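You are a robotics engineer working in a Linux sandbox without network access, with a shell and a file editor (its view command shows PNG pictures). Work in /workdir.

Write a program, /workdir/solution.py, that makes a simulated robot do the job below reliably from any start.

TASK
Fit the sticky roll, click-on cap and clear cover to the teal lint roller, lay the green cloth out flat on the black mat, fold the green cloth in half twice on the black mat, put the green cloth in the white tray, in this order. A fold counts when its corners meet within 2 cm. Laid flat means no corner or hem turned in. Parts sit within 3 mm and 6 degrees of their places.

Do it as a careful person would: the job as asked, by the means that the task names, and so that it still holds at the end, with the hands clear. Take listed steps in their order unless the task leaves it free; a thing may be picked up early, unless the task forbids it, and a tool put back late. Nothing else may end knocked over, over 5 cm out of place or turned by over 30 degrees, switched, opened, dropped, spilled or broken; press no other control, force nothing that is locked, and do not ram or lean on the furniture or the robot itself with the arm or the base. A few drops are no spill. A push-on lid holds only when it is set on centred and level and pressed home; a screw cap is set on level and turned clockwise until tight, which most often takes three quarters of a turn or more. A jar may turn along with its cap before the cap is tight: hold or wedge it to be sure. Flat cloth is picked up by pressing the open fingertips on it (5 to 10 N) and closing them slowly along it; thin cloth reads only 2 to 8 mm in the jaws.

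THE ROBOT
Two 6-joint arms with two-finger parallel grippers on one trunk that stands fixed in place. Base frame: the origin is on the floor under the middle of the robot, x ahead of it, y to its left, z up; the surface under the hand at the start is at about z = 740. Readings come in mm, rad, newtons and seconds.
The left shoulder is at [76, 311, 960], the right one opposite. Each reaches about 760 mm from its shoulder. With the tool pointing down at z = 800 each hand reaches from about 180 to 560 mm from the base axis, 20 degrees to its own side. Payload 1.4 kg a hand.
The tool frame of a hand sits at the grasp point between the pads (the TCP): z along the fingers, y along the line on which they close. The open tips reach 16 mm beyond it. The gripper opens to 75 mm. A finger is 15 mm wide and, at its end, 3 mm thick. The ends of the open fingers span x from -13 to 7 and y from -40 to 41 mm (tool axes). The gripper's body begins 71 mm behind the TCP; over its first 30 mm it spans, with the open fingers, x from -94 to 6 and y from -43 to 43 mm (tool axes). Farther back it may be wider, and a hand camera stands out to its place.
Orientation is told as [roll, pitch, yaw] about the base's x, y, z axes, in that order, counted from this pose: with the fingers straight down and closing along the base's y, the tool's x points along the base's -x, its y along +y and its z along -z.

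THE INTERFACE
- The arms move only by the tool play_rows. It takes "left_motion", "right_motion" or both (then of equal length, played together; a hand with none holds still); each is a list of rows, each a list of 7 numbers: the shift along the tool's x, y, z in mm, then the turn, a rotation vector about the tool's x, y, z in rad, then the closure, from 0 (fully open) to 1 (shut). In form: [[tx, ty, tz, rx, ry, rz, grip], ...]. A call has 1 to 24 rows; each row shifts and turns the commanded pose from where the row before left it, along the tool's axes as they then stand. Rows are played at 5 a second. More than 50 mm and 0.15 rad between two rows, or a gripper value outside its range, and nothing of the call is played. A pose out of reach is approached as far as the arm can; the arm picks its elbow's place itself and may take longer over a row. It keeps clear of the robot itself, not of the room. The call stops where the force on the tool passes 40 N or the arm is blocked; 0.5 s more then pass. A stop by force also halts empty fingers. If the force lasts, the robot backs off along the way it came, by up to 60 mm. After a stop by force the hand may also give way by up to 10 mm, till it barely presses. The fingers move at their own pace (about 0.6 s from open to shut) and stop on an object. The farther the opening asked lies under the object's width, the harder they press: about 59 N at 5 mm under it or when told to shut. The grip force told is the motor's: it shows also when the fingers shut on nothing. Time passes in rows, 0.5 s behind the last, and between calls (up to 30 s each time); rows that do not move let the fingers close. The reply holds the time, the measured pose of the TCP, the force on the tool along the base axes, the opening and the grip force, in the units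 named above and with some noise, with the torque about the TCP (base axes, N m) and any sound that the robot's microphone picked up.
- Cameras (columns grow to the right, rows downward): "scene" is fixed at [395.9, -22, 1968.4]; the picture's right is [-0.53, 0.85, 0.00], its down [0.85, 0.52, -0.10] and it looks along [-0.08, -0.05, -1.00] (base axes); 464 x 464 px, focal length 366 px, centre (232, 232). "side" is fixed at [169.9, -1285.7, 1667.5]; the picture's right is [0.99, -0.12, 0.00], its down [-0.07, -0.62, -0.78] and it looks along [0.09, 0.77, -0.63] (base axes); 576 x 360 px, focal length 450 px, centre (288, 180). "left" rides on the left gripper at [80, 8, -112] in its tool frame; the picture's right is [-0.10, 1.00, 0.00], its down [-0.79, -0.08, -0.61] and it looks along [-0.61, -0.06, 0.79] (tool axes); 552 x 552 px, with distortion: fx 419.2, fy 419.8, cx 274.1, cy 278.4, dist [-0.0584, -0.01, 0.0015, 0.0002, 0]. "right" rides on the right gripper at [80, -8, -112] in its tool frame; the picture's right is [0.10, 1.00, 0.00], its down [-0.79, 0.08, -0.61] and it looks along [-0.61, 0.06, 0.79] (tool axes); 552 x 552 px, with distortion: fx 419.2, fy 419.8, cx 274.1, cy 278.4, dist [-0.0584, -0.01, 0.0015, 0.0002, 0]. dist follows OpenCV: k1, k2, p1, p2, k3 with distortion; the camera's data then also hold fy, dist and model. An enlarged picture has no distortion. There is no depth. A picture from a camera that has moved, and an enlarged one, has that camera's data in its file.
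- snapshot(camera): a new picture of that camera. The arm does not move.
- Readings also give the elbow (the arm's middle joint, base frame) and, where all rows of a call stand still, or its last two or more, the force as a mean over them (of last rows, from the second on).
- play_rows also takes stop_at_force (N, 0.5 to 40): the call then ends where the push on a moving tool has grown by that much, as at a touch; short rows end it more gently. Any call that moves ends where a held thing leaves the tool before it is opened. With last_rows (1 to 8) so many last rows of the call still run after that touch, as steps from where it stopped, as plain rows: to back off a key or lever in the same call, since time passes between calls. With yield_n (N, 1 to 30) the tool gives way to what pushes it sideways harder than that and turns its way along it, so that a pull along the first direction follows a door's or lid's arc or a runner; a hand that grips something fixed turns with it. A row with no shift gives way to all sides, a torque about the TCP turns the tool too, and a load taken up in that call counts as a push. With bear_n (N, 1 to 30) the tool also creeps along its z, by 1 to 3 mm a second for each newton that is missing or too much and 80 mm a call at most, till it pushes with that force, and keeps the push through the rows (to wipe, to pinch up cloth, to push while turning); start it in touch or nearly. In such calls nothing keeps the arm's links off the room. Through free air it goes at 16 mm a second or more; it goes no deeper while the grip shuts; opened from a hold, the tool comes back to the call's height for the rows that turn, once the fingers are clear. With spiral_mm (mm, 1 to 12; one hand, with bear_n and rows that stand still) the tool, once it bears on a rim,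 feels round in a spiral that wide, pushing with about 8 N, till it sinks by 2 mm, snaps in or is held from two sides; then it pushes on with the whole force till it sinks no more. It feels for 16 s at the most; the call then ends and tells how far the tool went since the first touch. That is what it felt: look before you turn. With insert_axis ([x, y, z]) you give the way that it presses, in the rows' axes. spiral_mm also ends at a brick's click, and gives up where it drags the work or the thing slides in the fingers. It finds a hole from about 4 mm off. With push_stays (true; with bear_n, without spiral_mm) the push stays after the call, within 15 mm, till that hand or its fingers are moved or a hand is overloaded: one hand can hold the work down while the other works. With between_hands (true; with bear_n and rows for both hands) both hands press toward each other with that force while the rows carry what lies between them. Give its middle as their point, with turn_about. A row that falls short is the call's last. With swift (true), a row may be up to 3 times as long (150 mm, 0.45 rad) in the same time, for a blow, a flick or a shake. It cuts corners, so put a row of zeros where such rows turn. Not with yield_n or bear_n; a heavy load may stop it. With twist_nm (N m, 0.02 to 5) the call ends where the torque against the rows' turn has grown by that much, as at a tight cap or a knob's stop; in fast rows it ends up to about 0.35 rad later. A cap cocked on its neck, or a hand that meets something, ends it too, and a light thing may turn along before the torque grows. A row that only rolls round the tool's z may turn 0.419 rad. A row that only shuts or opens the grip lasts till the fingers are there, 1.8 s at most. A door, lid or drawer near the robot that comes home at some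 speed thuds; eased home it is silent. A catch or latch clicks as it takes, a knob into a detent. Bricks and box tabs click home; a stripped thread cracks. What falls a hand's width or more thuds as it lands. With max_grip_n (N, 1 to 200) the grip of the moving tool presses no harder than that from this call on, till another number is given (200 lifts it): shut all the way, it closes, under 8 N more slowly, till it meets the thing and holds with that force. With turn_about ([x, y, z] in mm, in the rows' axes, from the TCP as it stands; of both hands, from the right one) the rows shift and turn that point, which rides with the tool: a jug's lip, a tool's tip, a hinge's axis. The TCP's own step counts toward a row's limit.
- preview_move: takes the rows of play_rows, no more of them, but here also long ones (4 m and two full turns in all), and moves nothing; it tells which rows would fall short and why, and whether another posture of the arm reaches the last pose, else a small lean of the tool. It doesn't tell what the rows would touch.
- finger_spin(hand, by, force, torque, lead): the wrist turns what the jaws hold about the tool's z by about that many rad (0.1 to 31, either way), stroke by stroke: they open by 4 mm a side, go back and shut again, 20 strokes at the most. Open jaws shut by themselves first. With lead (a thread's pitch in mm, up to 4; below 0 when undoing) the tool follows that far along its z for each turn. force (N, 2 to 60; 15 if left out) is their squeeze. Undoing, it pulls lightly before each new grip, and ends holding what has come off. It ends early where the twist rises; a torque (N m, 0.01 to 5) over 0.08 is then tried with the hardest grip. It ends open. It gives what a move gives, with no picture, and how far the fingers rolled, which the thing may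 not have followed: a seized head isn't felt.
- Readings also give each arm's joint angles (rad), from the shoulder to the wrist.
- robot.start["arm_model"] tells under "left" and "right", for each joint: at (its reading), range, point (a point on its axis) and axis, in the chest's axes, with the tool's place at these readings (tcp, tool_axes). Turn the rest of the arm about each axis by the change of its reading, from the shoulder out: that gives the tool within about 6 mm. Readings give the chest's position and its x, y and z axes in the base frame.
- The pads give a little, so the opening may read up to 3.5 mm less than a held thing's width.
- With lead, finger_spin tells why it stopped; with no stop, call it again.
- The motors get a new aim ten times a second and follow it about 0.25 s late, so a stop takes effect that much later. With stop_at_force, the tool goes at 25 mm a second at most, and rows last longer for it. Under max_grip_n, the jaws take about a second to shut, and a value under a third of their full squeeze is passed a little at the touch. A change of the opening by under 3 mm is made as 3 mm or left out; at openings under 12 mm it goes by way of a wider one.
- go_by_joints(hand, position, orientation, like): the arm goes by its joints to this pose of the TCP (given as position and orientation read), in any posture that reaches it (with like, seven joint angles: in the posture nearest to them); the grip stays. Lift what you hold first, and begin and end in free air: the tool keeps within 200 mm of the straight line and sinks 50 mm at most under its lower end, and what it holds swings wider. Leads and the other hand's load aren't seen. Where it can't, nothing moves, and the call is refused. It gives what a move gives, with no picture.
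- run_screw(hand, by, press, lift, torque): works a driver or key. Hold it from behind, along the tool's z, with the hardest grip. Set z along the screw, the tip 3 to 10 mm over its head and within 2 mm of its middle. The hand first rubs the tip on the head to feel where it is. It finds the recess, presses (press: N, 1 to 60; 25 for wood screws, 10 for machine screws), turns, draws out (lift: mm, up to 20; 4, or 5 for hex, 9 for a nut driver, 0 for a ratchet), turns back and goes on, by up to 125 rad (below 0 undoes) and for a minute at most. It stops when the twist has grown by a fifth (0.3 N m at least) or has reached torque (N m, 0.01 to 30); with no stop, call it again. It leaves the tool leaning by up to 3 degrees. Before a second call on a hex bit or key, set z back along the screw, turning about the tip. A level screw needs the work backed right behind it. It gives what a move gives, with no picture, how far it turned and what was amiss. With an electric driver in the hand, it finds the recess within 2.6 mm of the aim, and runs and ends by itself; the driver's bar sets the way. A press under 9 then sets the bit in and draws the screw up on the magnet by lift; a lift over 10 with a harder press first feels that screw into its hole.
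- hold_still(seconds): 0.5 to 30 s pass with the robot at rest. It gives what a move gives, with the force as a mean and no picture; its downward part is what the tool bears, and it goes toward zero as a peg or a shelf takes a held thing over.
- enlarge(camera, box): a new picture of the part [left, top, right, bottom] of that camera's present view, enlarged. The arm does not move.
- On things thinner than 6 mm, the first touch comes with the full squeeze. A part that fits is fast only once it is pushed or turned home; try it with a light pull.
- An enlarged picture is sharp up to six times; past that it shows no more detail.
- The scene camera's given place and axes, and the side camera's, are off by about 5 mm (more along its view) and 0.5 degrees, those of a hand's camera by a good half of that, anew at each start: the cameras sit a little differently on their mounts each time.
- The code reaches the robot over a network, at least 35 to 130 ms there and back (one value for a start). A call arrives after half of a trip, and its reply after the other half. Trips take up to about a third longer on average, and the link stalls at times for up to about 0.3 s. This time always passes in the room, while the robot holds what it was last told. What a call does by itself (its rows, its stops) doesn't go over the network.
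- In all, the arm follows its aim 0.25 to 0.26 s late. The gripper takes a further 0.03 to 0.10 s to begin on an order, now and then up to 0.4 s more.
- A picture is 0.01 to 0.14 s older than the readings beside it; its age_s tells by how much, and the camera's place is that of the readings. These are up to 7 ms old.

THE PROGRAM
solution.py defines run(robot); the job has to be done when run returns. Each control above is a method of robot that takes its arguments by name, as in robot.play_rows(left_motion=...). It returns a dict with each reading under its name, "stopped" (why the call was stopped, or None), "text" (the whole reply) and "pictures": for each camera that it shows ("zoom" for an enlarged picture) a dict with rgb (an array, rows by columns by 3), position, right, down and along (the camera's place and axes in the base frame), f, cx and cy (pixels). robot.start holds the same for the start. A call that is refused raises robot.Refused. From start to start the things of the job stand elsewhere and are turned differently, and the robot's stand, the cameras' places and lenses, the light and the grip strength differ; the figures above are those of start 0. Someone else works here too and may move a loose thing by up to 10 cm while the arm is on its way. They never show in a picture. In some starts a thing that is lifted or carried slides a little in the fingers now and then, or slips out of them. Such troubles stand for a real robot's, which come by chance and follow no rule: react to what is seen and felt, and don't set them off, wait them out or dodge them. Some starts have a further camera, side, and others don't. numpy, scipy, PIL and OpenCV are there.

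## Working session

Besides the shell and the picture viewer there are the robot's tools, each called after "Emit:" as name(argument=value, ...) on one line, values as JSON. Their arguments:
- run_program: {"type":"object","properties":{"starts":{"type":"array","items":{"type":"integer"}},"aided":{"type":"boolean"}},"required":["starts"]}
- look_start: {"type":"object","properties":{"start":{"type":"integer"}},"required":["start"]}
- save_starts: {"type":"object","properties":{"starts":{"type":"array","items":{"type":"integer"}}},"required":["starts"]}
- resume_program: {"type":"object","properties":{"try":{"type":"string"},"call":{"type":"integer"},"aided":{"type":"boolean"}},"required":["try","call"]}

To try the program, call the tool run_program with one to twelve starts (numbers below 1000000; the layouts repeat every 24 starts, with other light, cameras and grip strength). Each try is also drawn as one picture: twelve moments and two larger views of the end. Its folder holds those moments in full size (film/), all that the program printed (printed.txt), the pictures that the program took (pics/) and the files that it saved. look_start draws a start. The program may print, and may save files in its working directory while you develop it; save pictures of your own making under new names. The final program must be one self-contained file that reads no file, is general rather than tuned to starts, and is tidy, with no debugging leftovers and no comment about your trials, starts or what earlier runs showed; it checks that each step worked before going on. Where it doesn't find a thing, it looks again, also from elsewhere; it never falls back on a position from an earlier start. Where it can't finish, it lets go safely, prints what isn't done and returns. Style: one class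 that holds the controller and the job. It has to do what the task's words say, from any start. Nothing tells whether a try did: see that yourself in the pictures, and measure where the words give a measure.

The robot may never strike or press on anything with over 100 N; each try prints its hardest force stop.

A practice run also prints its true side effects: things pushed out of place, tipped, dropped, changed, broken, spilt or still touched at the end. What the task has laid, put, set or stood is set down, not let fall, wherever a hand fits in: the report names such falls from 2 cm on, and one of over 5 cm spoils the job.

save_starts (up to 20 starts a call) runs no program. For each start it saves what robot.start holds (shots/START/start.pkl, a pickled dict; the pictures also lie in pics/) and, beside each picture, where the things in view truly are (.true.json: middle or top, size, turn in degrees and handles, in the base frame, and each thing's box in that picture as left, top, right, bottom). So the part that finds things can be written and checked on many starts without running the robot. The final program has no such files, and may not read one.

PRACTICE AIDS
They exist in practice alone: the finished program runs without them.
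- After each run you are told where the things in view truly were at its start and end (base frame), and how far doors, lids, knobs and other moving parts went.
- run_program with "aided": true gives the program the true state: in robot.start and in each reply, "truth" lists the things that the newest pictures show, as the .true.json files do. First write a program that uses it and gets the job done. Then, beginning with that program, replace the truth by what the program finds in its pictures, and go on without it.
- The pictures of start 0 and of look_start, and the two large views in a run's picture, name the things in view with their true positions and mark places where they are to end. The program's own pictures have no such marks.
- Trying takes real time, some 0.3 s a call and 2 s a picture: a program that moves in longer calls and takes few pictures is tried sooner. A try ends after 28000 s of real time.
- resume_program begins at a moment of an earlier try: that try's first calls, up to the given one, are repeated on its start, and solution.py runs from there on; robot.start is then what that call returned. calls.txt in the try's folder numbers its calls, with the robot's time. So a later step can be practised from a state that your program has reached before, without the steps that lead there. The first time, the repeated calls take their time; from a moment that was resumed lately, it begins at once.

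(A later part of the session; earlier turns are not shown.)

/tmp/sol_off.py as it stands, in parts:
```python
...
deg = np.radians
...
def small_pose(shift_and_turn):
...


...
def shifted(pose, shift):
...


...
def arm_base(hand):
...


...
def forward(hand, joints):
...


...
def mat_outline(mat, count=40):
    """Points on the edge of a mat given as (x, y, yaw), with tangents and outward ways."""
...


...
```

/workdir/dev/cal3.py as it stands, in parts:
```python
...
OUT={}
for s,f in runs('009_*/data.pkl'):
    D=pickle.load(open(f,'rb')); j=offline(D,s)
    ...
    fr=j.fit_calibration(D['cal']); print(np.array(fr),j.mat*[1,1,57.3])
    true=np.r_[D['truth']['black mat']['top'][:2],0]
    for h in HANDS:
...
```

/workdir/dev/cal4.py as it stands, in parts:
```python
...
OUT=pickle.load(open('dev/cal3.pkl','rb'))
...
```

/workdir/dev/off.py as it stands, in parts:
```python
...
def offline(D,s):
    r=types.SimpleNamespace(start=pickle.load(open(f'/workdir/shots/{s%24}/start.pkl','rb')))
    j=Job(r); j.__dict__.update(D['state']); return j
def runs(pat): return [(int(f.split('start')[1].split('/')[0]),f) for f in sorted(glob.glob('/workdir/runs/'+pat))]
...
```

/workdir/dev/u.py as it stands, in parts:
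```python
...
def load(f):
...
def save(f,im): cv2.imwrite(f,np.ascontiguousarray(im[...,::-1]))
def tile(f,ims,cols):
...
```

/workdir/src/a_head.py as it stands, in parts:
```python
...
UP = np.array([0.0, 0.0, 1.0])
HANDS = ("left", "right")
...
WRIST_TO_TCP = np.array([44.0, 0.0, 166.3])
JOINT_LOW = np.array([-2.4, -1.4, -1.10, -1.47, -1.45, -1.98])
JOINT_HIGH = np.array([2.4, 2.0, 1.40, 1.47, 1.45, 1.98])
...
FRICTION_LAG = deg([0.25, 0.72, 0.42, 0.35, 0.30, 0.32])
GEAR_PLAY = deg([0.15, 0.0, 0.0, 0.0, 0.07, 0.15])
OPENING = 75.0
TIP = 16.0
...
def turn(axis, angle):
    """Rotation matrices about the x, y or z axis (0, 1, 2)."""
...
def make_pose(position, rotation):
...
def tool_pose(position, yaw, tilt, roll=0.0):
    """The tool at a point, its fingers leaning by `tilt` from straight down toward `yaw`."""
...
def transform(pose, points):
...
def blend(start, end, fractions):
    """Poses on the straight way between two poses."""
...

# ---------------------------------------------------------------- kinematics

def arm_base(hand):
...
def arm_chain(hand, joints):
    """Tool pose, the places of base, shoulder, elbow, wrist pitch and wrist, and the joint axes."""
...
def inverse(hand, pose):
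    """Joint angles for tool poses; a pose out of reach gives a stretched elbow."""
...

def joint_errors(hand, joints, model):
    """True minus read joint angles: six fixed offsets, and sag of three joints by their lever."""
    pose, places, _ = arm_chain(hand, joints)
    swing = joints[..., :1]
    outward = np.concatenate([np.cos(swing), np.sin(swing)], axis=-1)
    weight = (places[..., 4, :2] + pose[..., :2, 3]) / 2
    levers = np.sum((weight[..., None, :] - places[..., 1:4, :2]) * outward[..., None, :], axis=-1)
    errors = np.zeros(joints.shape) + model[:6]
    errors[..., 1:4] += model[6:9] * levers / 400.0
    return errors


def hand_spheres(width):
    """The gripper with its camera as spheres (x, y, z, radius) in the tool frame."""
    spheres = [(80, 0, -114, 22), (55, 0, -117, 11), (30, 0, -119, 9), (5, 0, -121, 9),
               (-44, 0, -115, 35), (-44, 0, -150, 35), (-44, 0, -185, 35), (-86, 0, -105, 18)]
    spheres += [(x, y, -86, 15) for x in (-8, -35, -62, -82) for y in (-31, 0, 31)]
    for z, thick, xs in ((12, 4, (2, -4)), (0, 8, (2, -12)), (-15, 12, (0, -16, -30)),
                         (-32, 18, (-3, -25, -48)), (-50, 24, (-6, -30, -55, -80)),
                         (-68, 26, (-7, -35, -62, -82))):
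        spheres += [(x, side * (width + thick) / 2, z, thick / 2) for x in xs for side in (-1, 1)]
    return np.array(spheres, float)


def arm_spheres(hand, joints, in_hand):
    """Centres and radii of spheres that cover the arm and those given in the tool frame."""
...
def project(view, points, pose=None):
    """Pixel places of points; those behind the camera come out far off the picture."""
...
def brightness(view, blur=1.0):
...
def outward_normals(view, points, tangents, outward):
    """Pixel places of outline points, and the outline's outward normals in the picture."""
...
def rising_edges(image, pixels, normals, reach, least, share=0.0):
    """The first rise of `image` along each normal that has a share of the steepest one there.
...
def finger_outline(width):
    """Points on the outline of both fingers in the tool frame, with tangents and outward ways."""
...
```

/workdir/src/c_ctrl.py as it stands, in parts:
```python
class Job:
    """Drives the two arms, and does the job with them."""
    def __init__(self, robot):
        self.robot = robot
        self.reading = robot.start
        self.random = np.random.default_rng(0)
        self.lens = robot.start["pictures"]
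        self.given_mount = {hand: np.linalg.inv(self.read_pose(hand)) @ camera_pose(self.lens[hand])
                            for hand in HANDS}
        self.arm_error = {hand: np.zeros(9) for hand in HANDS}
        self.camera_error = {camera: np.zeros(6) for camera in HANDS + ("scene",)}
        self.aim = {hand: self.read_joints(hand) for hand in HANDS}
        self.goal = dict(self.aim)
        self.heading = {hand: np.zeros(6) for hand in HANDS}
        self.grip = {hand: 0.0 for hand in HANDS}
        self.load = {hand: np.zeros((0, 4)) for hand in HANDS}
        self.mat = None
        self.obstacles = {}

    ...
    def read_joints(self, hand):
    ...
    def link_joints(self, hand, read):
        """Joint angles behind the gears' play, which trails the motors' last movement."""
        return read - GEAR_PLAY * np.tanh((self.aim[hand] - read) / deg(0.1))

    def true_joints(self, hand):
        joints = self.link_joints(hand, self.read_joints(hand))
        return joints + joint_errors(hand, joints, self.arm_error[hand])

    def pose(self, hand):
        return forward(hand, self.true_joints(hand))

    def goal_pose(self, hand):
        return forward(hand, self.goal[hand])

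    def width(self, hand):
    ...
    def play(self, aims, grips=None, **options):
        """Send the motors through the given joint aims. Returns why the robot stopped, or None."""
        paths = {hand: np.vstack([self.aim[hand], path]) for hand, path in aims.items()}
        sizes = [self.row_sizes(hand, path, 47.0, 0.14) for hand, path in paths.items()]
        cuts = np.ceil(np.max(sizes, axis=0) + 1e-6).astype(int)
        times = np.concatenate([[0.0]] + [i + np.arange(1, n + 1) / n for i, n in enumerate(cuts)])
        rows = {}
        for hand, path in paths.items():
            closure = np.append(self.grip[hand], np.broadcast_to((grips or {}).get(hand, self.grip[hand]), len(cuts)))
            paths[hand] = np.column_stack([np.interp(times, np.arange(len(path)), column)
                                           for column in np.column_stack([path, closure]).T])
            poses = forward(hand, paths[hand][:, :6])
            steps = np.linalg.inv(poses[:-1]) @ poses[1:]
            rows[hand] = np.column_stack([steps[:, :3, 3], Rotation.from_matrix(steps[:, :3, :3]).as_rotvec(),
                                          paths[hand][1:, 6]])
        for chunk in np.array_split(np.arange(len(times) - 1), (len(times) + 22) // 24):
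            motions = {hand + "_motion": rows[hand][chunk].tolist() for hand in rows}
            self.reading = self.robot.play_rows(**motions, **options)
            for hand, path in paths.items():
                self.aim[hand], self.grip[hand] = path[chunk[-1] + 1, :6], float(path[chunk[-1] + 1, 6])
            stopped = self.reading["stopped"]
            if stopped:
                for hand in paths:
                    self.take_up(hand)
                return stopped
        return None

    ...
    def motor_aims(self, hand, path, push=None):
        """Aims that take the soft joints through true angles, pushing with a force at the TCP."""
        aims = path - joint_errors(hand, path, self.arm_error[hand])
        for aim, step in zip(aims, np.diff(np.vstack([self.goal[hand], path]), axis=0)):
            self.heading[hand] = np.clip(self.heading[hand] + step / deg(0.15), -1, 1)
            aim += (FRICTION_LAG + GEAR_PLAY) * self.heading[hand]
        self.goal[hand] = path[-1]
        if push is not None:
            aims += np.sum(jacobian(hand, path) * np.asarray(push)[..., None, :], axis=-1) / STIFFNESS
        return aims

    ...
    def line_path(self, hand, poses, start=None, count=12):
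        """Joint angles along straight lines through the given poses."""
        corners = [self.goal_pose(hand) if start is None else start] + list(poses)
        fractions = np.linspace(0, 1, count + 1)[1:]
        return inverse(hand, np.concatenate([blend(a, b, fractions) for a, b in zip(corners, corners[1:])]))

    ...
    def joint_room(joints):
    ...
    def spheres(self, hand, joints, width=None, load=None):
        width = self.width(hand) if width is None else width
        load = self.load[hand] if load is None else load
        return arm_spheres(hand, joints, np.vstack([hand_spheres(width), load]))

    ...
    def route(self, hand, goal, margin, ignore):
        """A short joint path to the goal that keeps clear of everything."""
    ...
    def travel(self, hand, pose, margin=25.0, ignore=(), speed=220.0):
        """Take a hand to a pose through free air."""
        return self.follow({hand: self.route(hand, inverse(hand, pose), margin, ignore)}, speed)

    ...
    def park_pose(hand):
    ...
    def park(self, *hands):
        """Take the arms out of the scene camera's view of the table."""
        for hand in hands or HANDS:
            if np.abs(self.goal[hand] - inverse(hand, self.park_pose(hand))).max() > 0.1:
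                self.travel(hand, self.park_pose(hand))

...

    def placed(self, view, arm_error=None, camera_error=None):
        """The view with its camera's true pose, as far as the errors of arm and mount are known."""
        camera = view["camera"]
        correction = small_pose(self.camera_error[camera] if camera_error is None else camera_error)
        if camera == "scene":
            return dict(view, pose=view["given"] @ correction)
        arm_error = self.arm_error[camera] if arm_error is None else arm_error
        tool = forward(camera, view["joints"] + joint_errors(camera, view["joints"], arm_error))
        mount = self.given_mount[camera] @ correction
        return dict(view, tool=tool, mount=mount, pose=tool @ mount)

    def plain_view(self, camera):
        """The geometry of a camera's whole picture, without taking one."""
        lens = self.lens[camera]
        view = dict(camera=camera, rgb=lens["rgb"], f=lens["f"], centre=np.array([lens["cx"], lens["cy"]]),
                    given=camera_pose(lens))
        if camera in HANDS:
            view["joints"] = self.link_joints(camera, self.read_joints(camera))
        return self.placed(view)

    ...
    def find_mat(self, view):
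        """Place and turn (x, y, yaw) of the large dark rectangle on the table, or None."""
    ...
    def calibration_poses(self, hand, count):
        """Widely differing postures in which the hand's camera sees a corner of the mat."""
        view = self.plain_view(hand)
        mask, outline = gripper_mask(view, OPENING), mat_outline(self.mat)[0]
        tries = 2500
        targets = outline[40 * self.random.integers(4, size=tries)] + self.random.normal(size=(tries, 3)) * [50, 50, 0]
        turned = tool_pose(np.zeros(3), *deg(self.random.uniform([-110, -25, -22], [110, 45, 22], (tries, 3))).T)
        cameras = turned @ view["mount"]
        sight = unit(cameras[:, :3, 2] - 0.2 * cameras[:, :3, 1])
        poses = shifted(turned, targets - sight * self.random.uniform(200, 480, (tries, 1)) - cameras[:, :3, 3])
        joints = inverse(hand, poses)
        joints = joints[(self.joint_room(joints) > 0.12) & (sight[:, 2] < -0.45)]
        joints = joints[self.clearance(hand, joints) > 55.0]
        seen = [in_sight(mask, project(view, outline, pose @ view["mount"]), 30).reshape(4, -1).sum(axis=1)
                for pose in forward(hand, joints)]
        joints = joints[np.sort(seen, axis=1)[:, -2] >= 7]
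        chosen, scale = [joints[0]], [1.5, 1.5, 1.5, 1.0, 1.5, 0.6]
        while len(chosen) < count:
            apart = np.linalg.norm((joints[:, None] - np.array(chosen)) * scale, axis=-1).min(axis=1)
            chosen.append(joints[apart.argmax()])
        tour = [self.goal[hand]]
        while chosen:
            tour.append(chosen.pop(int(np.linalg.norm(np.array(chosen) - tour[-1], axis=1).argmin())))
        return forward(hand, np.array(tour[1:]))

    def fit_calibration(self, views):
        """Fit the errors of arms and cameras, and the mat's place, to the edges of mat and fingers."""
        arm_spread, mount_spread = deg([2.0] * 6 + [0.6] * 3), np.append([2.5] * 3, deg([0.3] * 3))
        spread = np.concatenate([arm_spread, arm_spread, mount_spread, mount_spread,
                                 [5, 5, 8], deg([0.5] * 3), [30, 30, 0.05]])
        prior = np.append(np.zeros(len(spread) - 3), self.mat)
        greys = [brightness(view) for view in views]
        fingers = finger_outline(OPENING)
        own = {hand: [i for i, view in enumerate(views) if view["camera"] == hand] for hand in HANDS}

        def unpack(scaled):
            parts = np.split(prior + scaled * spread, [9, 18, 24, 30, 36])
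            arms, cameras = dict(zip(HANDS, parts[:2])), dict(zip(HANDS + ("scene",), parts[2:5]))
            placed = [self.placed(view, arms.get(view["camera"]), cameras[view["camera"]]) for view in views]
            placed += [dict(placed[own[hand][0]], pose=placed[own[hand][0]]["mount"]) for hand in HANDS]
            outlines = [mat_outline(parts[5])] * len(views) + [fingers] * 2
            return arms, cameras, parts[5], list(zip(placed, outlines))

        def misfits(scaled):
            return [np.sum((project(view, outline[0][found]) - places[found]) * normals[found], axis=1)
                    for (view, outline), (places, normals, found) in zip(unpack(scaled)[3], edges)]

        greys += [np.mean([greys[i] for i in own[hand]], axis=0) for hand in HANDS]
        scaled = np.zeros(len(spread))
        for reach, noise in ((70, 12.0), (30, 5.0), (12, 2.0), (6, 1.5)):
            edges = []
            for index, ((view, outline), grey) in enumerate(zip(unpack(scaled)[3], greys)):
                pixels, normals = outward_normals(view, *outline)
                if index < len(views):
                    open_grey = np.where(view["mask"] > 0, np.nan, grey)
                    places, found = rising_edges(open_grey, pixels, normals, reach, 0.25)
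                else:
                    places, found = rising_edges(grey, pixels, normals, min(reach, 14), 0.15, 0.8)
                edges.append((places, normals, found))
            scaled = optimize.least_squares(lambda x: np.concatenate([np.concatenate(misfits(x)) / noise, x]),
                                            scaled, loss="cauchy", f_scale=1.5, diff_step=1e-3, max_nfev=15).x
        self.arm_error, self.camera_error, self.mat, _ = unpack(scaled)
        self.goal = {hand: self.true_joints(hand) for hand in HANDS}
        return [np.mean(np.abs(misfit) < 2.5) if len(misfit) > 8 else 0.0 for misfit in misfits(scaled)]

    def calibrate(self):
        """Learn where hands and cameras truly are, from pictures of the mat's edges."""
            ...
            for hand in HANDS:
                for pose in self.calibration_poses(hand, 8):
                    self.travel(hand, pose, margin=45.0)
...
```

```bash
cd /workdir && cat > dev/cal6.py <<'EOF'
from cal4 import *
keys=list(OUT)
def prep(key):
    V,true,mount=OUT[key]; h=key[1]
    if key==(1,'right'): V=V[:20]
    V=[v for v in V if v[3].sum()>10]; X=mat_outline(true)[0]
    return dict(h=h,mount=mount,read=np.array([v[0]['read'] for v in V]),sg=np.tanh(np.array([v[0]['aim']-v[0]['read'] for v in V])/deg(.1)),tau=np.array([v[4] for v in V]),
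     idx=np.concatenate([np.full(v[3].sum(),i) for i,v in enumerate(V)]),PX=np.concatenate([X[v[3]] for v in V]),PL=np.concatenate([v[1] for v in V]),N=np.concatenate([v[2] for v in V]),f=V[0][0]['f'],c=V[0][0]['centre'])
A=[prep(k) for k in keys]
SP=np.r_[deg([1,1,1,3,3,4]),[2.5]*3,deg([.3]*3),[8,4,4],deg([.5,.8])]
def tool(a,p,sh,read=None,sg=None,tau=None):
    if read is None: read,sg,tau=a['read'],a['sg'],a['tau']
    h=a['h']; q=read+p[:6]+deg(sh[:6]*tau+sh[6:12]*sg+sh[12:18]*np.tanh(tau/0.05))
    P=shifted(forward(h,q),-arm_base(h)); return shifted(small_pose(np.r_[0,0,0,p[15:17],0])@P,arm_base(h)+p[12:15])
def r1(a,p,sh):
    P=(tool(a,p,sh)@a['mount']@small_pose(p[6:12]))[a['idx']]; loc=np.einsum('ni,nij->nj',a['PX']-P[:,:3,3],P[:,:3,:3])
    return np.sum((a['f']*loc[:,:2]/loc[:,2:]+a['c']-a['PL'])*a['N'],1)
def res(x,g): return np.concatenate([r1(a,x[18+17*i:35+17*i]*SP,x[:18]*np.r_[np.ones(12),np.full(6,g)]) for i,a in enumerate(A)]+[x])
if __name__=='__main__':
  for g in (0,1):
    x=optimize.least_squares(res,np.zeros(18+17*4),args=(g,),loss='soft_l1',f_scale=.7).x; r=res(x,g)[:-len(x)]
    print('med %.2f p90 %.2f'%(np.median(abs(r)),np.percentile(abs(r),90))); print(x[:18].reshape(3,6).round(3).tolist())
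    for i in range(4): p=x[18+17*i:35+17*i]*SP; print(np.degrees(p[:6]),p[6:9],np.degrees(p[9:12]),p[12:15],np.degrees(p[15:]))
  print(np.percentile(np.concatenate([a['tau'] for a in A]),[0,25,50,75,100],axis=0))
  np.save('dev/cal6.npy',x)
EOF
python3 dev/cal6.py
```

```text
med 0.38 p90 1.10
[[0.0, 0.049, 0.015, 0.455, 0.718, 0.678], [-0.159, -0.044, -0.01, -0.029, -0.057, -0.034], [0.0, -0.0, 0.0, -0.0, -0.0, -0.0]]
[ 0.56  0.32 -0.04  2.14 -1.2   3.75] [-1.32  1.48  3.16] [-0.26 -0.04  0.03] [ 7.11 -0.99 -6.87] [ 0.02 -1.32]
[ 1.06  0.41  0.21  2.75 -3.06  5.62] [ 0.69  2.88 -3.78] [-0.14 -0.3  -0.19] [12.83 -1.74 -2.08] [ 0.25 -0.82]
[0.14 0.06 0.35 2.14 0.01 0.59] [0.53 1.67 0.97] [-0.27 -0.03 -0.04] [ 9.58 -0.32 -4.6 ] [-0.33 -1.06]
[ 0.66 -0.26  0.2  -2.26 -2.88  4.88] [-1.58 -3.37  0.59] [-0.03 -0.1  -0.01] [-7.94  1.14  0.09] [ 0.03 -0.52]
med 0.32 p90 0.90
[[0.0, 0.051, 0.001, 0.244, 0.357, 0.003], [-0.158, -0.054, -0.009, -0.019, -0.059, -0.039], [-0.0, 0.052, 0.217, 0.134, 0.077, 0.068]]
[ 0.53  0.32 -0.23  2.06 -1.2   3.74] [-1.16  0.99  3.8 ] [-0.26 -0.08 -0.  ] [ 7.09 -0.48 -5.64] [ 0.04 -1.29]
[ 1.07  0.32  0.09  2.74 -3.07  5.61] [ 0.51  2.85 -3.83] [-0.13 -0.28 -0.17] [13.09 -1.82 -1.88] [ 0.27 -0.8 ]
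[0.12 0.08 0.25 2.   0.03 0.58] [0.5  1.7  0.86] [-0.26 -0.03 -0.04] [ 9.6  -0.22 -3.45] [-0.32 -1.03]
[ 0.67 -0.35  0.1  -2.33 -2.82  4.89] [-2.   -3.65  0.78] [-0.05 -0.13 -0.01] [-7.88  1.55  0.76] [-0.03 -0.48]
[[ 0.   -0.29  3.33 -0.79 -0.33 -0.01]
 [ 0.    4.73  4.76 -0.07 -0.12 -0.01]
 [ 0.    7.25  5.24  0.25  0.02 -0.  ]
 [ 0.   10.21  5.53  0.55  0.16  0.01]
 [ 0.   13.08  5.93  0.98  0.35  0.01]]
```

```bash
cd /workdir && sed -n '134,142p' runs/009_start1/calls.txt | cut -c1-400; cat > dev/x.py <<'EOF'
from off import *
D=pickle.load(open('runs/009_start1/data.pkl','rb'))
V=[v for v in D['cal'] if v['camera']=='right']
for i in range(17,24):
    v=V[i]; print(i,np.degrees(v['aim']),np.degrees(v['read']),forward('right',v['aim'])[:3,3],forward('right',v['read'])[:3,3],v['reading']['right_joint angles'],v['reading']['stopped'])
print(V[20]['reading']['text'])
print(D['cal'][1]['reading']['text'])
import pprint; pprint.pprint([ (j['range'],j['at']) for j in pickle.load(open('shots/1/start.pkl','rb'))['arm_model']['right']['joints']] if 'joints' in pickle.load(open('shots/1/start.pkl','rb'))['arm_model']['right'] else pickle.load(open('shots/1/start.pkl','rb'))['arm_model']['right'])
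EOF
python3 dev/x.py
```

```text
134 156.6 s play_rows
135 156.6 s enlarge
136 158.8 s play_rows
137 158.9 s enlarge
138 160.0 s play_rows
139 160.1 s enlarge
140 162.5 s play_rows
141 162.6 s enlarge
142 164.8 s play_rows
17 [ 81.19  15.09  -2.44  66.72 -15.37  -6.03] [ 81.09  14.55  -2.1   66.54 -15.01  -5.6 ] [160.18  29.48 982.58] [159.3  28.7 983.7] [1.415, 0.253, 0.0, 1.534, 1.161, 1.834, -0.098] None
18 [ 75.02 -18.29  24.89  64.36   3.13  35.09] [ 75.09 -17.84  24.21  65.08   3.1   34.56] [  86.62  -67.75 1004.72] [  86.6  -68.2 1005.9] [1.311, -0.312, 0.0, 1.995, 1.134, 1.518, 0.604] None
19 [ 36.85 -41.48  43.66  76.61 -18.28  22.42] [ 36.88 -41.45  42.96  76.47 -17.6   22.64] [ 160.51 -269.94  967.86] [ 161.7 -266.4  970.5] [0.644, -0.723, 0.0, 2.32, 1.333, 1.878, 0.394] None
20 [-14.31 -53.1   47.54  77.07   3.08   1.01] [ 25.65 -43.83  43.7   76.75 -13.19  18.05] [ 141.21 -310.7   960.39] [ 157.8 -280.4  968.8] [0.45, -0.764, 0.0, 2.334, 1.34, 1.803, 0.318] None
21 [-3.61 13.61  5.96 49.86 13.8   0.15] [19.77 20.23  0.64 53.56  2.03  0.94] [ 436.34 -283.89  955.11] [ 418.8 -164.   933.3] [0.346, 0.354, 0.0, 1.581, 0.935, 1.534, 0.016] None
22 [  4.66  28.57  12.73  18.48  -4.63 -31.18] [ 23.93  35.14   7.16  21.97 -13.02 -35.06] [ 518.58 -298.83  850.69] [ 506.6 -169.7  832.2] [0.419, 0.613, 0.0, 1.696, 0.384, 1.799, -0.611] None
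23 [ 25.37  16.45  38.45  36.59 -22.98 -44.59] [ 42.45  26.17  34.67  38.57 -30.28 -45.61] [ 323.95 -278.17  833.11] [ 315.6 -216.6  818.2] [0.742, 0.457, 0.0, 2.176, 0.672, 2.1, -0.796] None
time: 160.0
left_position: [105.0, 565.3, 1034.5]
left_orientation: [0.003, -0.44, 1.4]
left_force: [0.0, 0.9, 0.8]
left_moment: [-0.03, 0.03, 0.01]
left_gripper_width: 75.0
left_grip_force: 0.1
left_joint angles: [-1.401, -0.229, 0.0, 1.827, 1.103, 1.573, 0.0]
left_elbow: [52.9, 261.0, 1216.9]
right_position: [157.8, -280.4, 968.8]
right_orientation: [-0.146, -0.293, 0.127]
right_force: [0.5, 2.0, 2.2]
right_moment: [-0.02, 0.03, -0.03]
right_gripper_width: 75.0
right_grip_force: 0.0
right_joint angles: [0.45, -0.764, 0.0, 2.334, 1.34, 1.803, 0.318]
right_elbow: [-87.0, -371.0, 1151.0]
right hand out of reach, approached as far as the arm can: row 2 (row 2: the arm would meet the robot's body; short by 5.0 mm and 0.052 rad)
right joints allow a turn about the tool's z of: [0.524, 0.0]
chest position: [0.0, 0.0, 960.0]
chest axes: [[1.0, 0.0, 0.0], [0.0, 1.0, 0.0], [0.0, 0.0, 1.0]]
time: 13.6
left_position: [243.5, 210.5, 893.8]
left_orientation: [-0.381, 0.436, 0.227]
left_force: [-0.2, 1.4, 0.3]
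left_moment: [0.03, -0.04, -0.04]
left_gripper_width: 75.0
left_grip_force: 0.1
left_joint angles: [0.021, 0.234, 0.0, 2.128, 1.112, 1.098, 0.253]
left_elbow: [141.0, 298.1, 1217.0]
right_position: [105.6, -564.5, 1036.0]
right_orientation: [-0.012, -0.438, -1.398]
right_force: [0.8, -1.0, 0.9]
right_moment: [0.02, 0.02, -0.02]
right_gripper_width: 75.0
right_grip_force: 0.1
right_joint angles: [-1.393, -0.229, 0.0, 1.82, 1.114, 1.585, 0.005]
right_elbow: [52.9, -261.1, 1216.9]
left joints allow a turn about the tool's z of: [2.443, -1.92]
chest position: [0.0, 0.0, 960.0]
chest axes: [[1.0, 0.0, 0.0], [0.0, 1.0, 0.0], [0.0, 0.0, 1.0]]
{'at': [0.80355, 0.37001, 0.0, 1.30516, 1.46014, 1.56504, 0.79796],
 'axis': [[0.0, 0.0, 1.0],
          [-0.7198, 0.6942, 0.0],
          [0.0, 0.0, 0.0],
          [-0.7198, 0.6942, 0.0],
          [-0.7198, 0.6942, 0.0],
          [-0.6941, -0.7198, -0.0063],
          [0.0002, 0.0085, -1.0]],
 'point': [[60.0, -300.0, -40.9],
           [73.9, -285.6, 0.0],
           [73.9, -285.6, 0.0],
           [140.1, -216.9, 246.1],
           [313.6, -37.0, 280.3],
           [341.4, -8.2, 206.5],
           [314.0, -36.3, 171.0]],
 'range': [[-2.58309, 3.01942],
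           [-1.53589, 2.05949],
           [0.0, 0.0],
           [0.03491, 3.05433],
           [-1.53589, 1.53589],
           [0.03491, 3.10669],
           [-2.05949, 2.05949]],
 'slides': [False, False, False, False, False, False, False],
 'tcp': [270.0, -35.5, 40.0],
 'tool_axes': [[-1.0, -0.0056, -0.0003],
               [-0.0056, 1.0, 0.0085],
               [0.0002, 0.0085, -1.0]]}
```

```bash
cd /workdir && python3 - <<'EOF'
import re
a=open('src/a_head.py').read()
a=a.replace("JOINT_LOW = np.array([-2.4, -1.4, -1.10,","JOINT_LOW = np.array([-2.4, -0.55, -1.10,")
a=a.replace("GEAR_PLAY = deg([0.15, 0.0, 0.0, 0.0, 0.07, 0.15])\n","""MOTOR_PLAY = deg([0.16, 0.05, 0.01, 0.02, 0.06, 0.04])  # the link trails the motor
WEIGHT_PLAY = deg([0.0, 0.05, 0.0, 0.13, 0.08, 0.07])  # the link hangs on one flank of its gears
FLEX = deg([0.0, 0.05, 0.0, 0.25, 0.36, 0.0])  # per N m
""")
i=a.index("def joint_errors"); k=a.index("def hand_spheres")
a=a[:i]+'''def sag(hand, joints):
    """How far the arm's weight turns each link away from its motor."""
    pose, places, axes = arm_chain(hand, joints)
    masses = [(places[..., 1:3, :].mean(axis=-2), 1.2, 1), (places[..., 2:4, :].mean(axis=-2), 1.0, 2),
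              (places[..., 4, :], 0.85, 3), (transform(pose, [[-40, 0, -90]])[..., 0, :], 0.7, 5)]
    torques = np.zeros(axes.shape[:-1])
    for centre, mass, last in masses:
        levers = centre[..., None, :] - places[..., [0, 1, 2, 3, 4, 4], :]
        torques += np.sum(np.cross(levers, -0.00981 * mass * UP) * axes, axis=-1) * (np.arange(6) <= last)
    return FLEX * torques + WEIGHT_PLAY * np.tanh(torques / 0.05)


def base_error(hand, shift_and_turn):
    """The motion that takes an arm from its nominal place to its true one."""
    base = arm_base(hand)
    return shifted(small_pose(shift_and_turn), base) @ make_pose(-base, np.eye(3))


'''+a[k:]
open('src/a_head.py','w').write(a)

c=open('src/c_ctrl.py').read()
c=c.replace("self.arm_error = {hand: np.zeros(9) for hand in HANDS}","self.joint_error = {hand: np.zeros(6) for hand in HANDS}\n        self.base = {hand: np.eye(4) for hand in HANDS}")
c=c.replace('''        """Joint angles behind the gears' play, which trails the motors' last movement."""
        return read - GEAR_PLAY * np.tanh((self.aim[hand] - read) / deg(0.1))

    def true_joints(self, hand):
        joints = self.link_joints(hand, self.read_joints(hand))
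        return joints + joint_errors(hand, joints, self.arm_error[hand])

    def pose(self, hand):
        return forward(hand, self.true_joints(hand))

    def goal_pose(self, hand):
        return forward(hand, self.goal[hand])
''','''        """Joint angles behind the gears, which sag and trail the motors' last movement."""
        return read + sag(hand, read) - MOTOR_PLAY * np.tanh((self.aim[hand] - read) / deg(0.1))

    def true_joints(self, hand):
        return self.link_joints(hand, self.read_joints(hand)) + self.joint_error[hand]

    def pose_at(self, hand, joints):
        return self.base[hand] @ forward(hand, joints)

    def joints_for(self, hand, poses):
        return inverse(hand, np.linalg.inv(self.base[hand]) @ poses)

    def pose(self, hand):
        return self.pose_at(hand, self.true_joints(hand))

    def goal_pose(self, hand):
        return self.pose_at(hand, self.goal[hand])
''')
c=c.replace('''            stopped = self.reading["stopped"]
''','''            stopped = self.reading["stopped"] or ("out of reach" in self.reading["text"] and "out of reach")
''')
c=c.replace("aims = path - joint_errors(hand, path, self.arm_error[hand])","aims = path - self.joint_error[hand] - sag(hand, path)")
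c=c.replace("FRICTION_LAG + GEAR_PLAY","FRICTION_LAG + MOTOR_PLAY")
c=c.replace("return inverse(hand, np.concatenate([blend(a, b, fractions) for a, b in zip(corners, corners[1:])]))","return self.joints_for(hand, np.concatenate([blend(a, b, fractions) for a, b in zip(corners, corners[1:])]))")
c=c.replace("        return arm_spheres(hand, joints, np.vstack([hand_spheres(width), load]))","        centres, radii = arm_spheres(hand, joints, np.vstack([hand_spheres(width), load]))\n        return transform(self.base[hand], centres), radii")
c=c.replace("self.route(hand, inverse(hand, pose), margin, ignore)","self.route(hand, self.joints_for(hand, pose), margin, ignore)")
c=c.replace("self.goal[hand] - inverse(hand, self.park_pose(hand))","self.goal[hand] - self.joints_for(hand, self.park_pose(hand))")
i=c.index("    def placed("); k=c.index("    def plain_view")
c=c[:i]+'''    def placed(self, view):
        """The view with its camera's true pose, as far as the errors of arm and mount are known."""
        camera = view["camera"]
        correction = small_pose(self.camera_error[camera])
        if camera == "scene":
            return dict(view, pose=view["given"] @ correction)
        tool = self.pose_at(camera, view["joints"] + self.joint_error[camera])
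        mount = self.given_mount[camera] @ correction
        return dict(view, tool=tool, mount=mount, pose=tool @ mount)

'''+c[k:]
i=c.index("    def fit_calibration("); k=c.index("    def calibrate(")
c=c[:i]+'''    def fit_calibration(self, views):
        """Fit the errors of arms and cameras, and the mat's place, to the edges of mat and fingers.

        Returns for each view the share of its edge points that fit.
        """
        arm_spread = np.concatenate([deg([0.8, 0.4, 0.4, 3, 3, 4]), [8, 3, 3], deg([0.3, 0.4, 0.01]),
                                     [2.5, 2.5, 2.5], deg([0.3, 0.3, 0.3])])
        arm_usual = np.zeros(18)
        arm_usual[[8, 10]] = -2.5, deg(-0.9)
        spread = np.concatenate([arm_spread, arm_spread, [4, 4, 8], deg([0.4, 0.4, 0.4]), [30, 30, 0.05]])
        usual = np.concatenate([arm_usual, arm_usual, np.zeros(6), self.mat])
        own = [[i for i, view in enumerate(views) if view["camera"] == hand] for hand in HANDS]
        greys = [brightness(view) for view in views]
        finger_greys = [np.mean([greys[i] for i in indices], axis=0) for indices in own]
        greys = [np.where(view["mask"] > 0, np.nan, grey) for view, grey in zip(views, greys)]
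        fingers = finger_outline(OPENING)

        def adopt(scaled):
            values = usual + scaled * spread
            for hand, errors in zip(HANDS, values[:36].reshape(2, 3, 6)):
                self.joint_error[hand], self.camera_error[hand] = errors[0], errors[2]
                self.base[hand] = base_error(hand, errors[1])
            self.camera_error["scene"], self.mat = values[36:42], values[42:]
            placed, outline = [self.placed(view) for view in views], mat_outline(self.mat)
            mounted = [dict(placed[indices[0]], pose=placed[indices[0]]["mount"]) for indices in own]
            return [(view, outline) for view in placed] + [(view, fingers) for view in mounted]

        def misfits(scaled):
            return [np.sum((project(view, outline[0][found]) - places[found]) * normals[found], axis=1)
                    for (view, outline), (places, normals, found) in zip(adopt(scaled), edges)]

        scaled = np.zeros(len(spread))
        for reach, noise in ((70, 12.0), (30, 5.0), (12, 2.0), (6, 1.5)):
            edges = []
            for index, ((view, outline), grey) in enumerate(zip(adopt(scaled), greys + finger_greys)):
                pixels, normals = outward_normals(view, *outline)
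                limits = (reach, 0.25) if index < len(views) else (min(reach, 14), 0.15, 0.8)
                places, found = rising_edges(grey, pixels, normals, *limits)
                edges.append((places, normals, found))
            scaled = robust_fit(lambda x: np.concatenate(misfits(x)) / noise, scaled)
        shares = [np.mean(np.abs(misfit) < 2.5) if len(misfit) > 8 else 0.0 for misfit in misfits(scaled)]
        self.goal = {hand: self.true_joints(hand) for hand in HANDS}
        return shares

'''+c[k:]
c=c.replace("self.calibration_poses(hand, 8)","self.calibration_poses(hand, 12)")
c=c.replace("joints = joints[(self.joint_room(joints) > 0.12) & (sight[:, 2] < -0.45)]","outside = np.linalg.norm(poses[:, :2, 3] - arm_base(hand)[:2], axis=1) > 170.0\n        joints = joints[(self.joint_room(joints) > 0.12) & (sight[:, 2] < -0.45) & outside]")
open('src/c_ctrl.py','w').write(c)
a=open('src/a_head.py').read()
a=a.replace('''# ---------------------------------------------------------------- kinematics
''','''def robust_fit(misfits, start, rounds=4, soft=1.5):
    """Parameters that make the misfits small, outliers aside; each is expected to be 0 +- 1."""
    values, identity = np.array(start, float), np.eye(len(start))
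    for _ in range(rounds):
        base = misfits(values)
        slopes = np.column_stack([(misfits(values + 1e-3 * step) - base) / 1e-3 for step in identity])
        change = np.zeros(len(values))
        for _ in range(6):
            weighted = slopes.T / (1.0 + ((base + slopes @ change) / soft) ** 2)
            change = -np.linalg.solve(weighted @ slopes + identity, weighted @ base + values)
        values = values + change
    return values


# ---------------------------------------------------------------- kinematics
''')
open('src/a_head.py','w').write(a)
EOF
cat > dev/cal7.py <<'EOF'
from off import *
from cal4 import OUT
rng=np.random.default_rng(0)
for s,f in runs('009_*/data.pkl'):
    D=pickle.load(open(f,'rb')); V=D['cal']
    if s==1: V=V[:66]
    for v in V[1:]: v['joints']=v['read']+sag(v['camera'],v['read'])-MOTOR_PLAY*np.tanh((v['aim']-v['read'])/deg(.1))
    def fit(W):
        j=Job(types.SimpleNamespace(start=pickle.load(open(f'/workdir/shots/{s%24}/start.pkl','rb')))); j.mat=j.find_mat(D['scene'])
        t=time.time(); fr=j.fit_calibration(W); print(len(W),'t %.1f'%(time.time()-t),np.mean(fr).round(2),j.mat*[1,1,57.3],end=' '); return j
    J=fit(V); print(D['truth']['black mat']['top'])
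    for h in HANDS: print(np.degrees(J.joint_error[h]),J.camera_error[h]*[1,1,1,57,57,57])
    P=np.array([tool_pose([x,y,z],np.arctan2(y-300,x-60),deg(t)) for x,y,z,t in [(450,100,800,20),(600,300,800,40),(500,450,900,45),(600,300,1020,55),(350,300,760,0),(400,-50,760,20)]]); q=inverse('left',P)
    def inmat(j): return np.linalg.inv(make_pose([*j.mat[:2],0],turn(2,j.mat[2])))@j.pose_at('left',q+j.joint_error['left'])
    for k in range(3):
        L=[V[i] for i in rng.permutation(np.arange(1,46))[:12]]; R=[V[i] for i in rng.permutation(np.arange(46,len(V)))[:12]]
        j=fit([V[0]]+L+R); A,B=inmat(J),inmat(j)
        print('\n    dp',np.abs(A[:,:3,3]-B[:,:3,3]).max(0),'dr',np.degrees(Rotation.from_matrix(A[:,:3,:3]@np.swapaxes(B[:,:3,:3],1,2)).magnitude()).max().round(2),'mount',(j.camera_error['left']-J.camera_error['left'])[:3])
EOF
python3 dev/cal7.py
```

```text
91 t 22.1 0.99 [ 469.85 -205.59   -0.29] [475.0, -205.0, 740.0]
[ 0.26  0.22  0.03  2.08 -1.2   3.58] [-0.66  0.86  3.42 -0.29 -0.19  0.13]
[ 0.79  0.23  0.36  2.73 -3.07  5.81] [-0.28  2.63 -4.13 -0.18 -0.11 -0.3 ]
25 t 5.4 0.98 [ 469.92 -205.04   -0.37] 
    dp [0.51 1.8  1.13] dr 0.25 mount [ 0.18  0.02 -0.12]
25 t 5.0 0.99 [ 469.94 -205.28   -0.35] 
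    dp [0.95 0.76 0.44] dr 0.18 mount [-0.05  0.   -0.37]
25 t 5.4 1.0 [ 470.28 -205.83   -0.28] 
    dp [1.09 0.96 1.36] dr 0.19 mount [-0.21  0.23 -0.99]
66 t 10.7 0.98 [474.37 -55.97   0.  ] [475.0, -55.0, 740.0]
[0.13 0.04 0.45 2.04 0.03 0.41] [ 1.    1.64  0.53 -0.28 -0.15  0.1 ]
[ 0.67 -0.22  0.27 -2.33 -2.84  5.03] [-2.13 -3.01  0.54  0.01 -0.03 -0.13]
25 t 4.0 1.0 [474.12 -55.83  -0.01] 
    dp [0.52 0.58 0.55] dr 0.13 mount [-0.07 -0.11 -0.39]
25 t 3.8 0.96 [473.96 -55.66   0.01] 
    dp [0.44 1.1  0.3 ] dr 0.14 mount [ 0.03 -0.08 -0.66]
25 t 3.9 0.96 [474.88 -56.12   0.02] 
    dp [0.18 0.07 0.42] dr 0.04 mount [-0.07 -0.02 -0.1 ]
```

```bash
cd /workdir && cat > dev/x.py <<'EOF'
from off import *
ims=[]
for s,f in runs('008_*/data.pkl'):
    D=pickle.load(open(f,'rb'))
    for n,v in D['close'].items():
        if 'scene' not in n: ims.append(cv2.resize(v['rgb'],(450,450),interpolation=cv2.INTER_AREA))
tile('dev/t.png',ims,4)
print(D['truth']['teal lint roller'],D['truth']['sticky roll'],D['truth']['click-on cap'],D['truth']['clear cover'],D['truth']['green cloth'])
EOF
python3 dev/x.py
```

```text
{'name': 'teal lint roller', 'centre': [517.0, 256.0, 832.0], 'size': [68.0, 68.0, 184.0], 'yaw': -90.0, 'tilt': 0, 'foot_top_z': [740.0, 923.0]} {'name': 'sticky roll', 'centre': [554.0, 386.0, 790.0], 'size': [48.0, 48.0, 100.0], 'yaw': -176.0, 'tilt': 0, 'foot_top_z': [740.0, 840.0]} {'name': 'click-on cap', 'centre': [592.0, 293.0, 746.0], 'size': [42.0, 42.0, 13.0], 'yaw': 97.0, 'tilt': 0, 'foot_top_z': [740.0, 753.0]} {'name': 'clear cover', 'centre': [763.0, 245.0, 800.0], 'size': [55.0, 55.0, 120.0], 'yaw': -118.0, 'tilt': 0, 'foot_top_z': [740.0, 860.0]} {'name': 'green cloth', 'centre': [345.0, 325.0, 762.0], 'corners': [[306.0, 234.0, 775.0], [408.0, 265.0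, 743.0], [422.0, 433.0, 742.0], [265.0, 375.0, 749.0]], 'top_z': 809.0, 'own_corners': [[265.0, 375.0, 749.0], [332.0, 283.0, 741.0], [306.0, 234.0, 775.0], [436.0, 426.0, 742.0]], 'lies_open': 0.23}
```

View /workdir/dev/t.png

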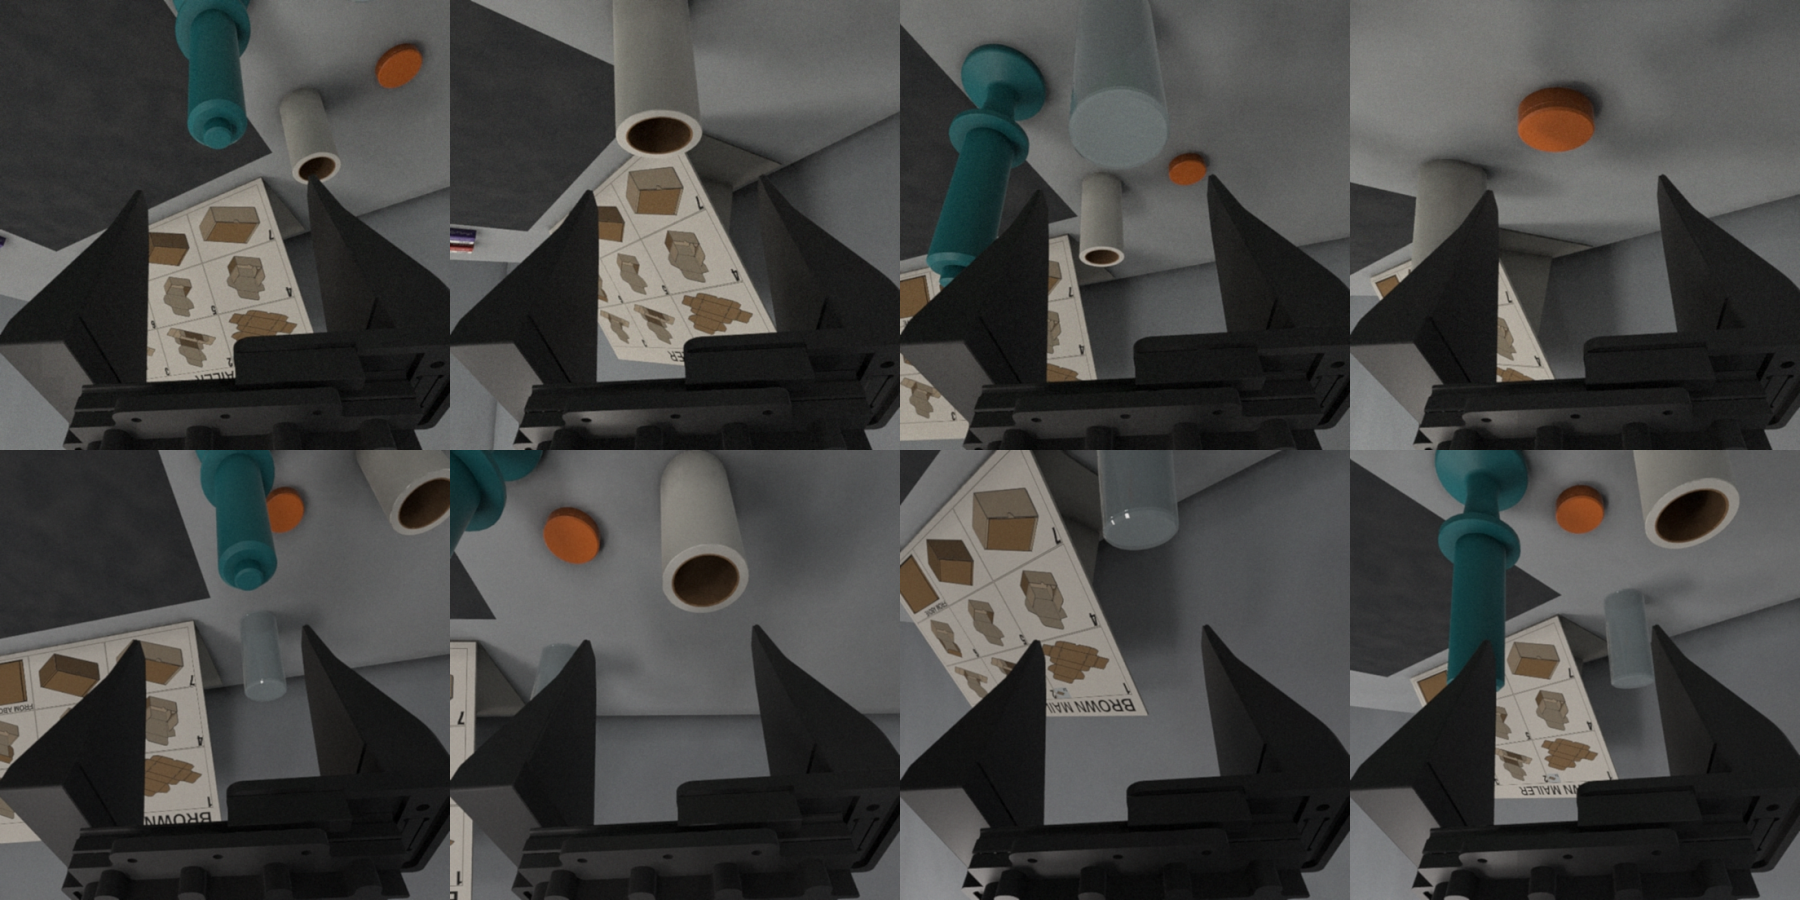

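```bash
cd /workdir && cat > dev/x.py <<'EOF'
from off import *
ims=[]
for s,f in runs('008_*/data.pkl'):
    D=pickle.load(open(f,'rb'))
    ims.append(cv2.resize(D['zone']['rgb'],(464,464)))
    for n,v in D['close'].items():
        if 'scene' in n and ('cover' in n or 'roller' in n): ims.append(v['rgb'])
tile('dev/t.png',ims,3)
EOF
python3 dev/x.py
```

```text
(no output)
```

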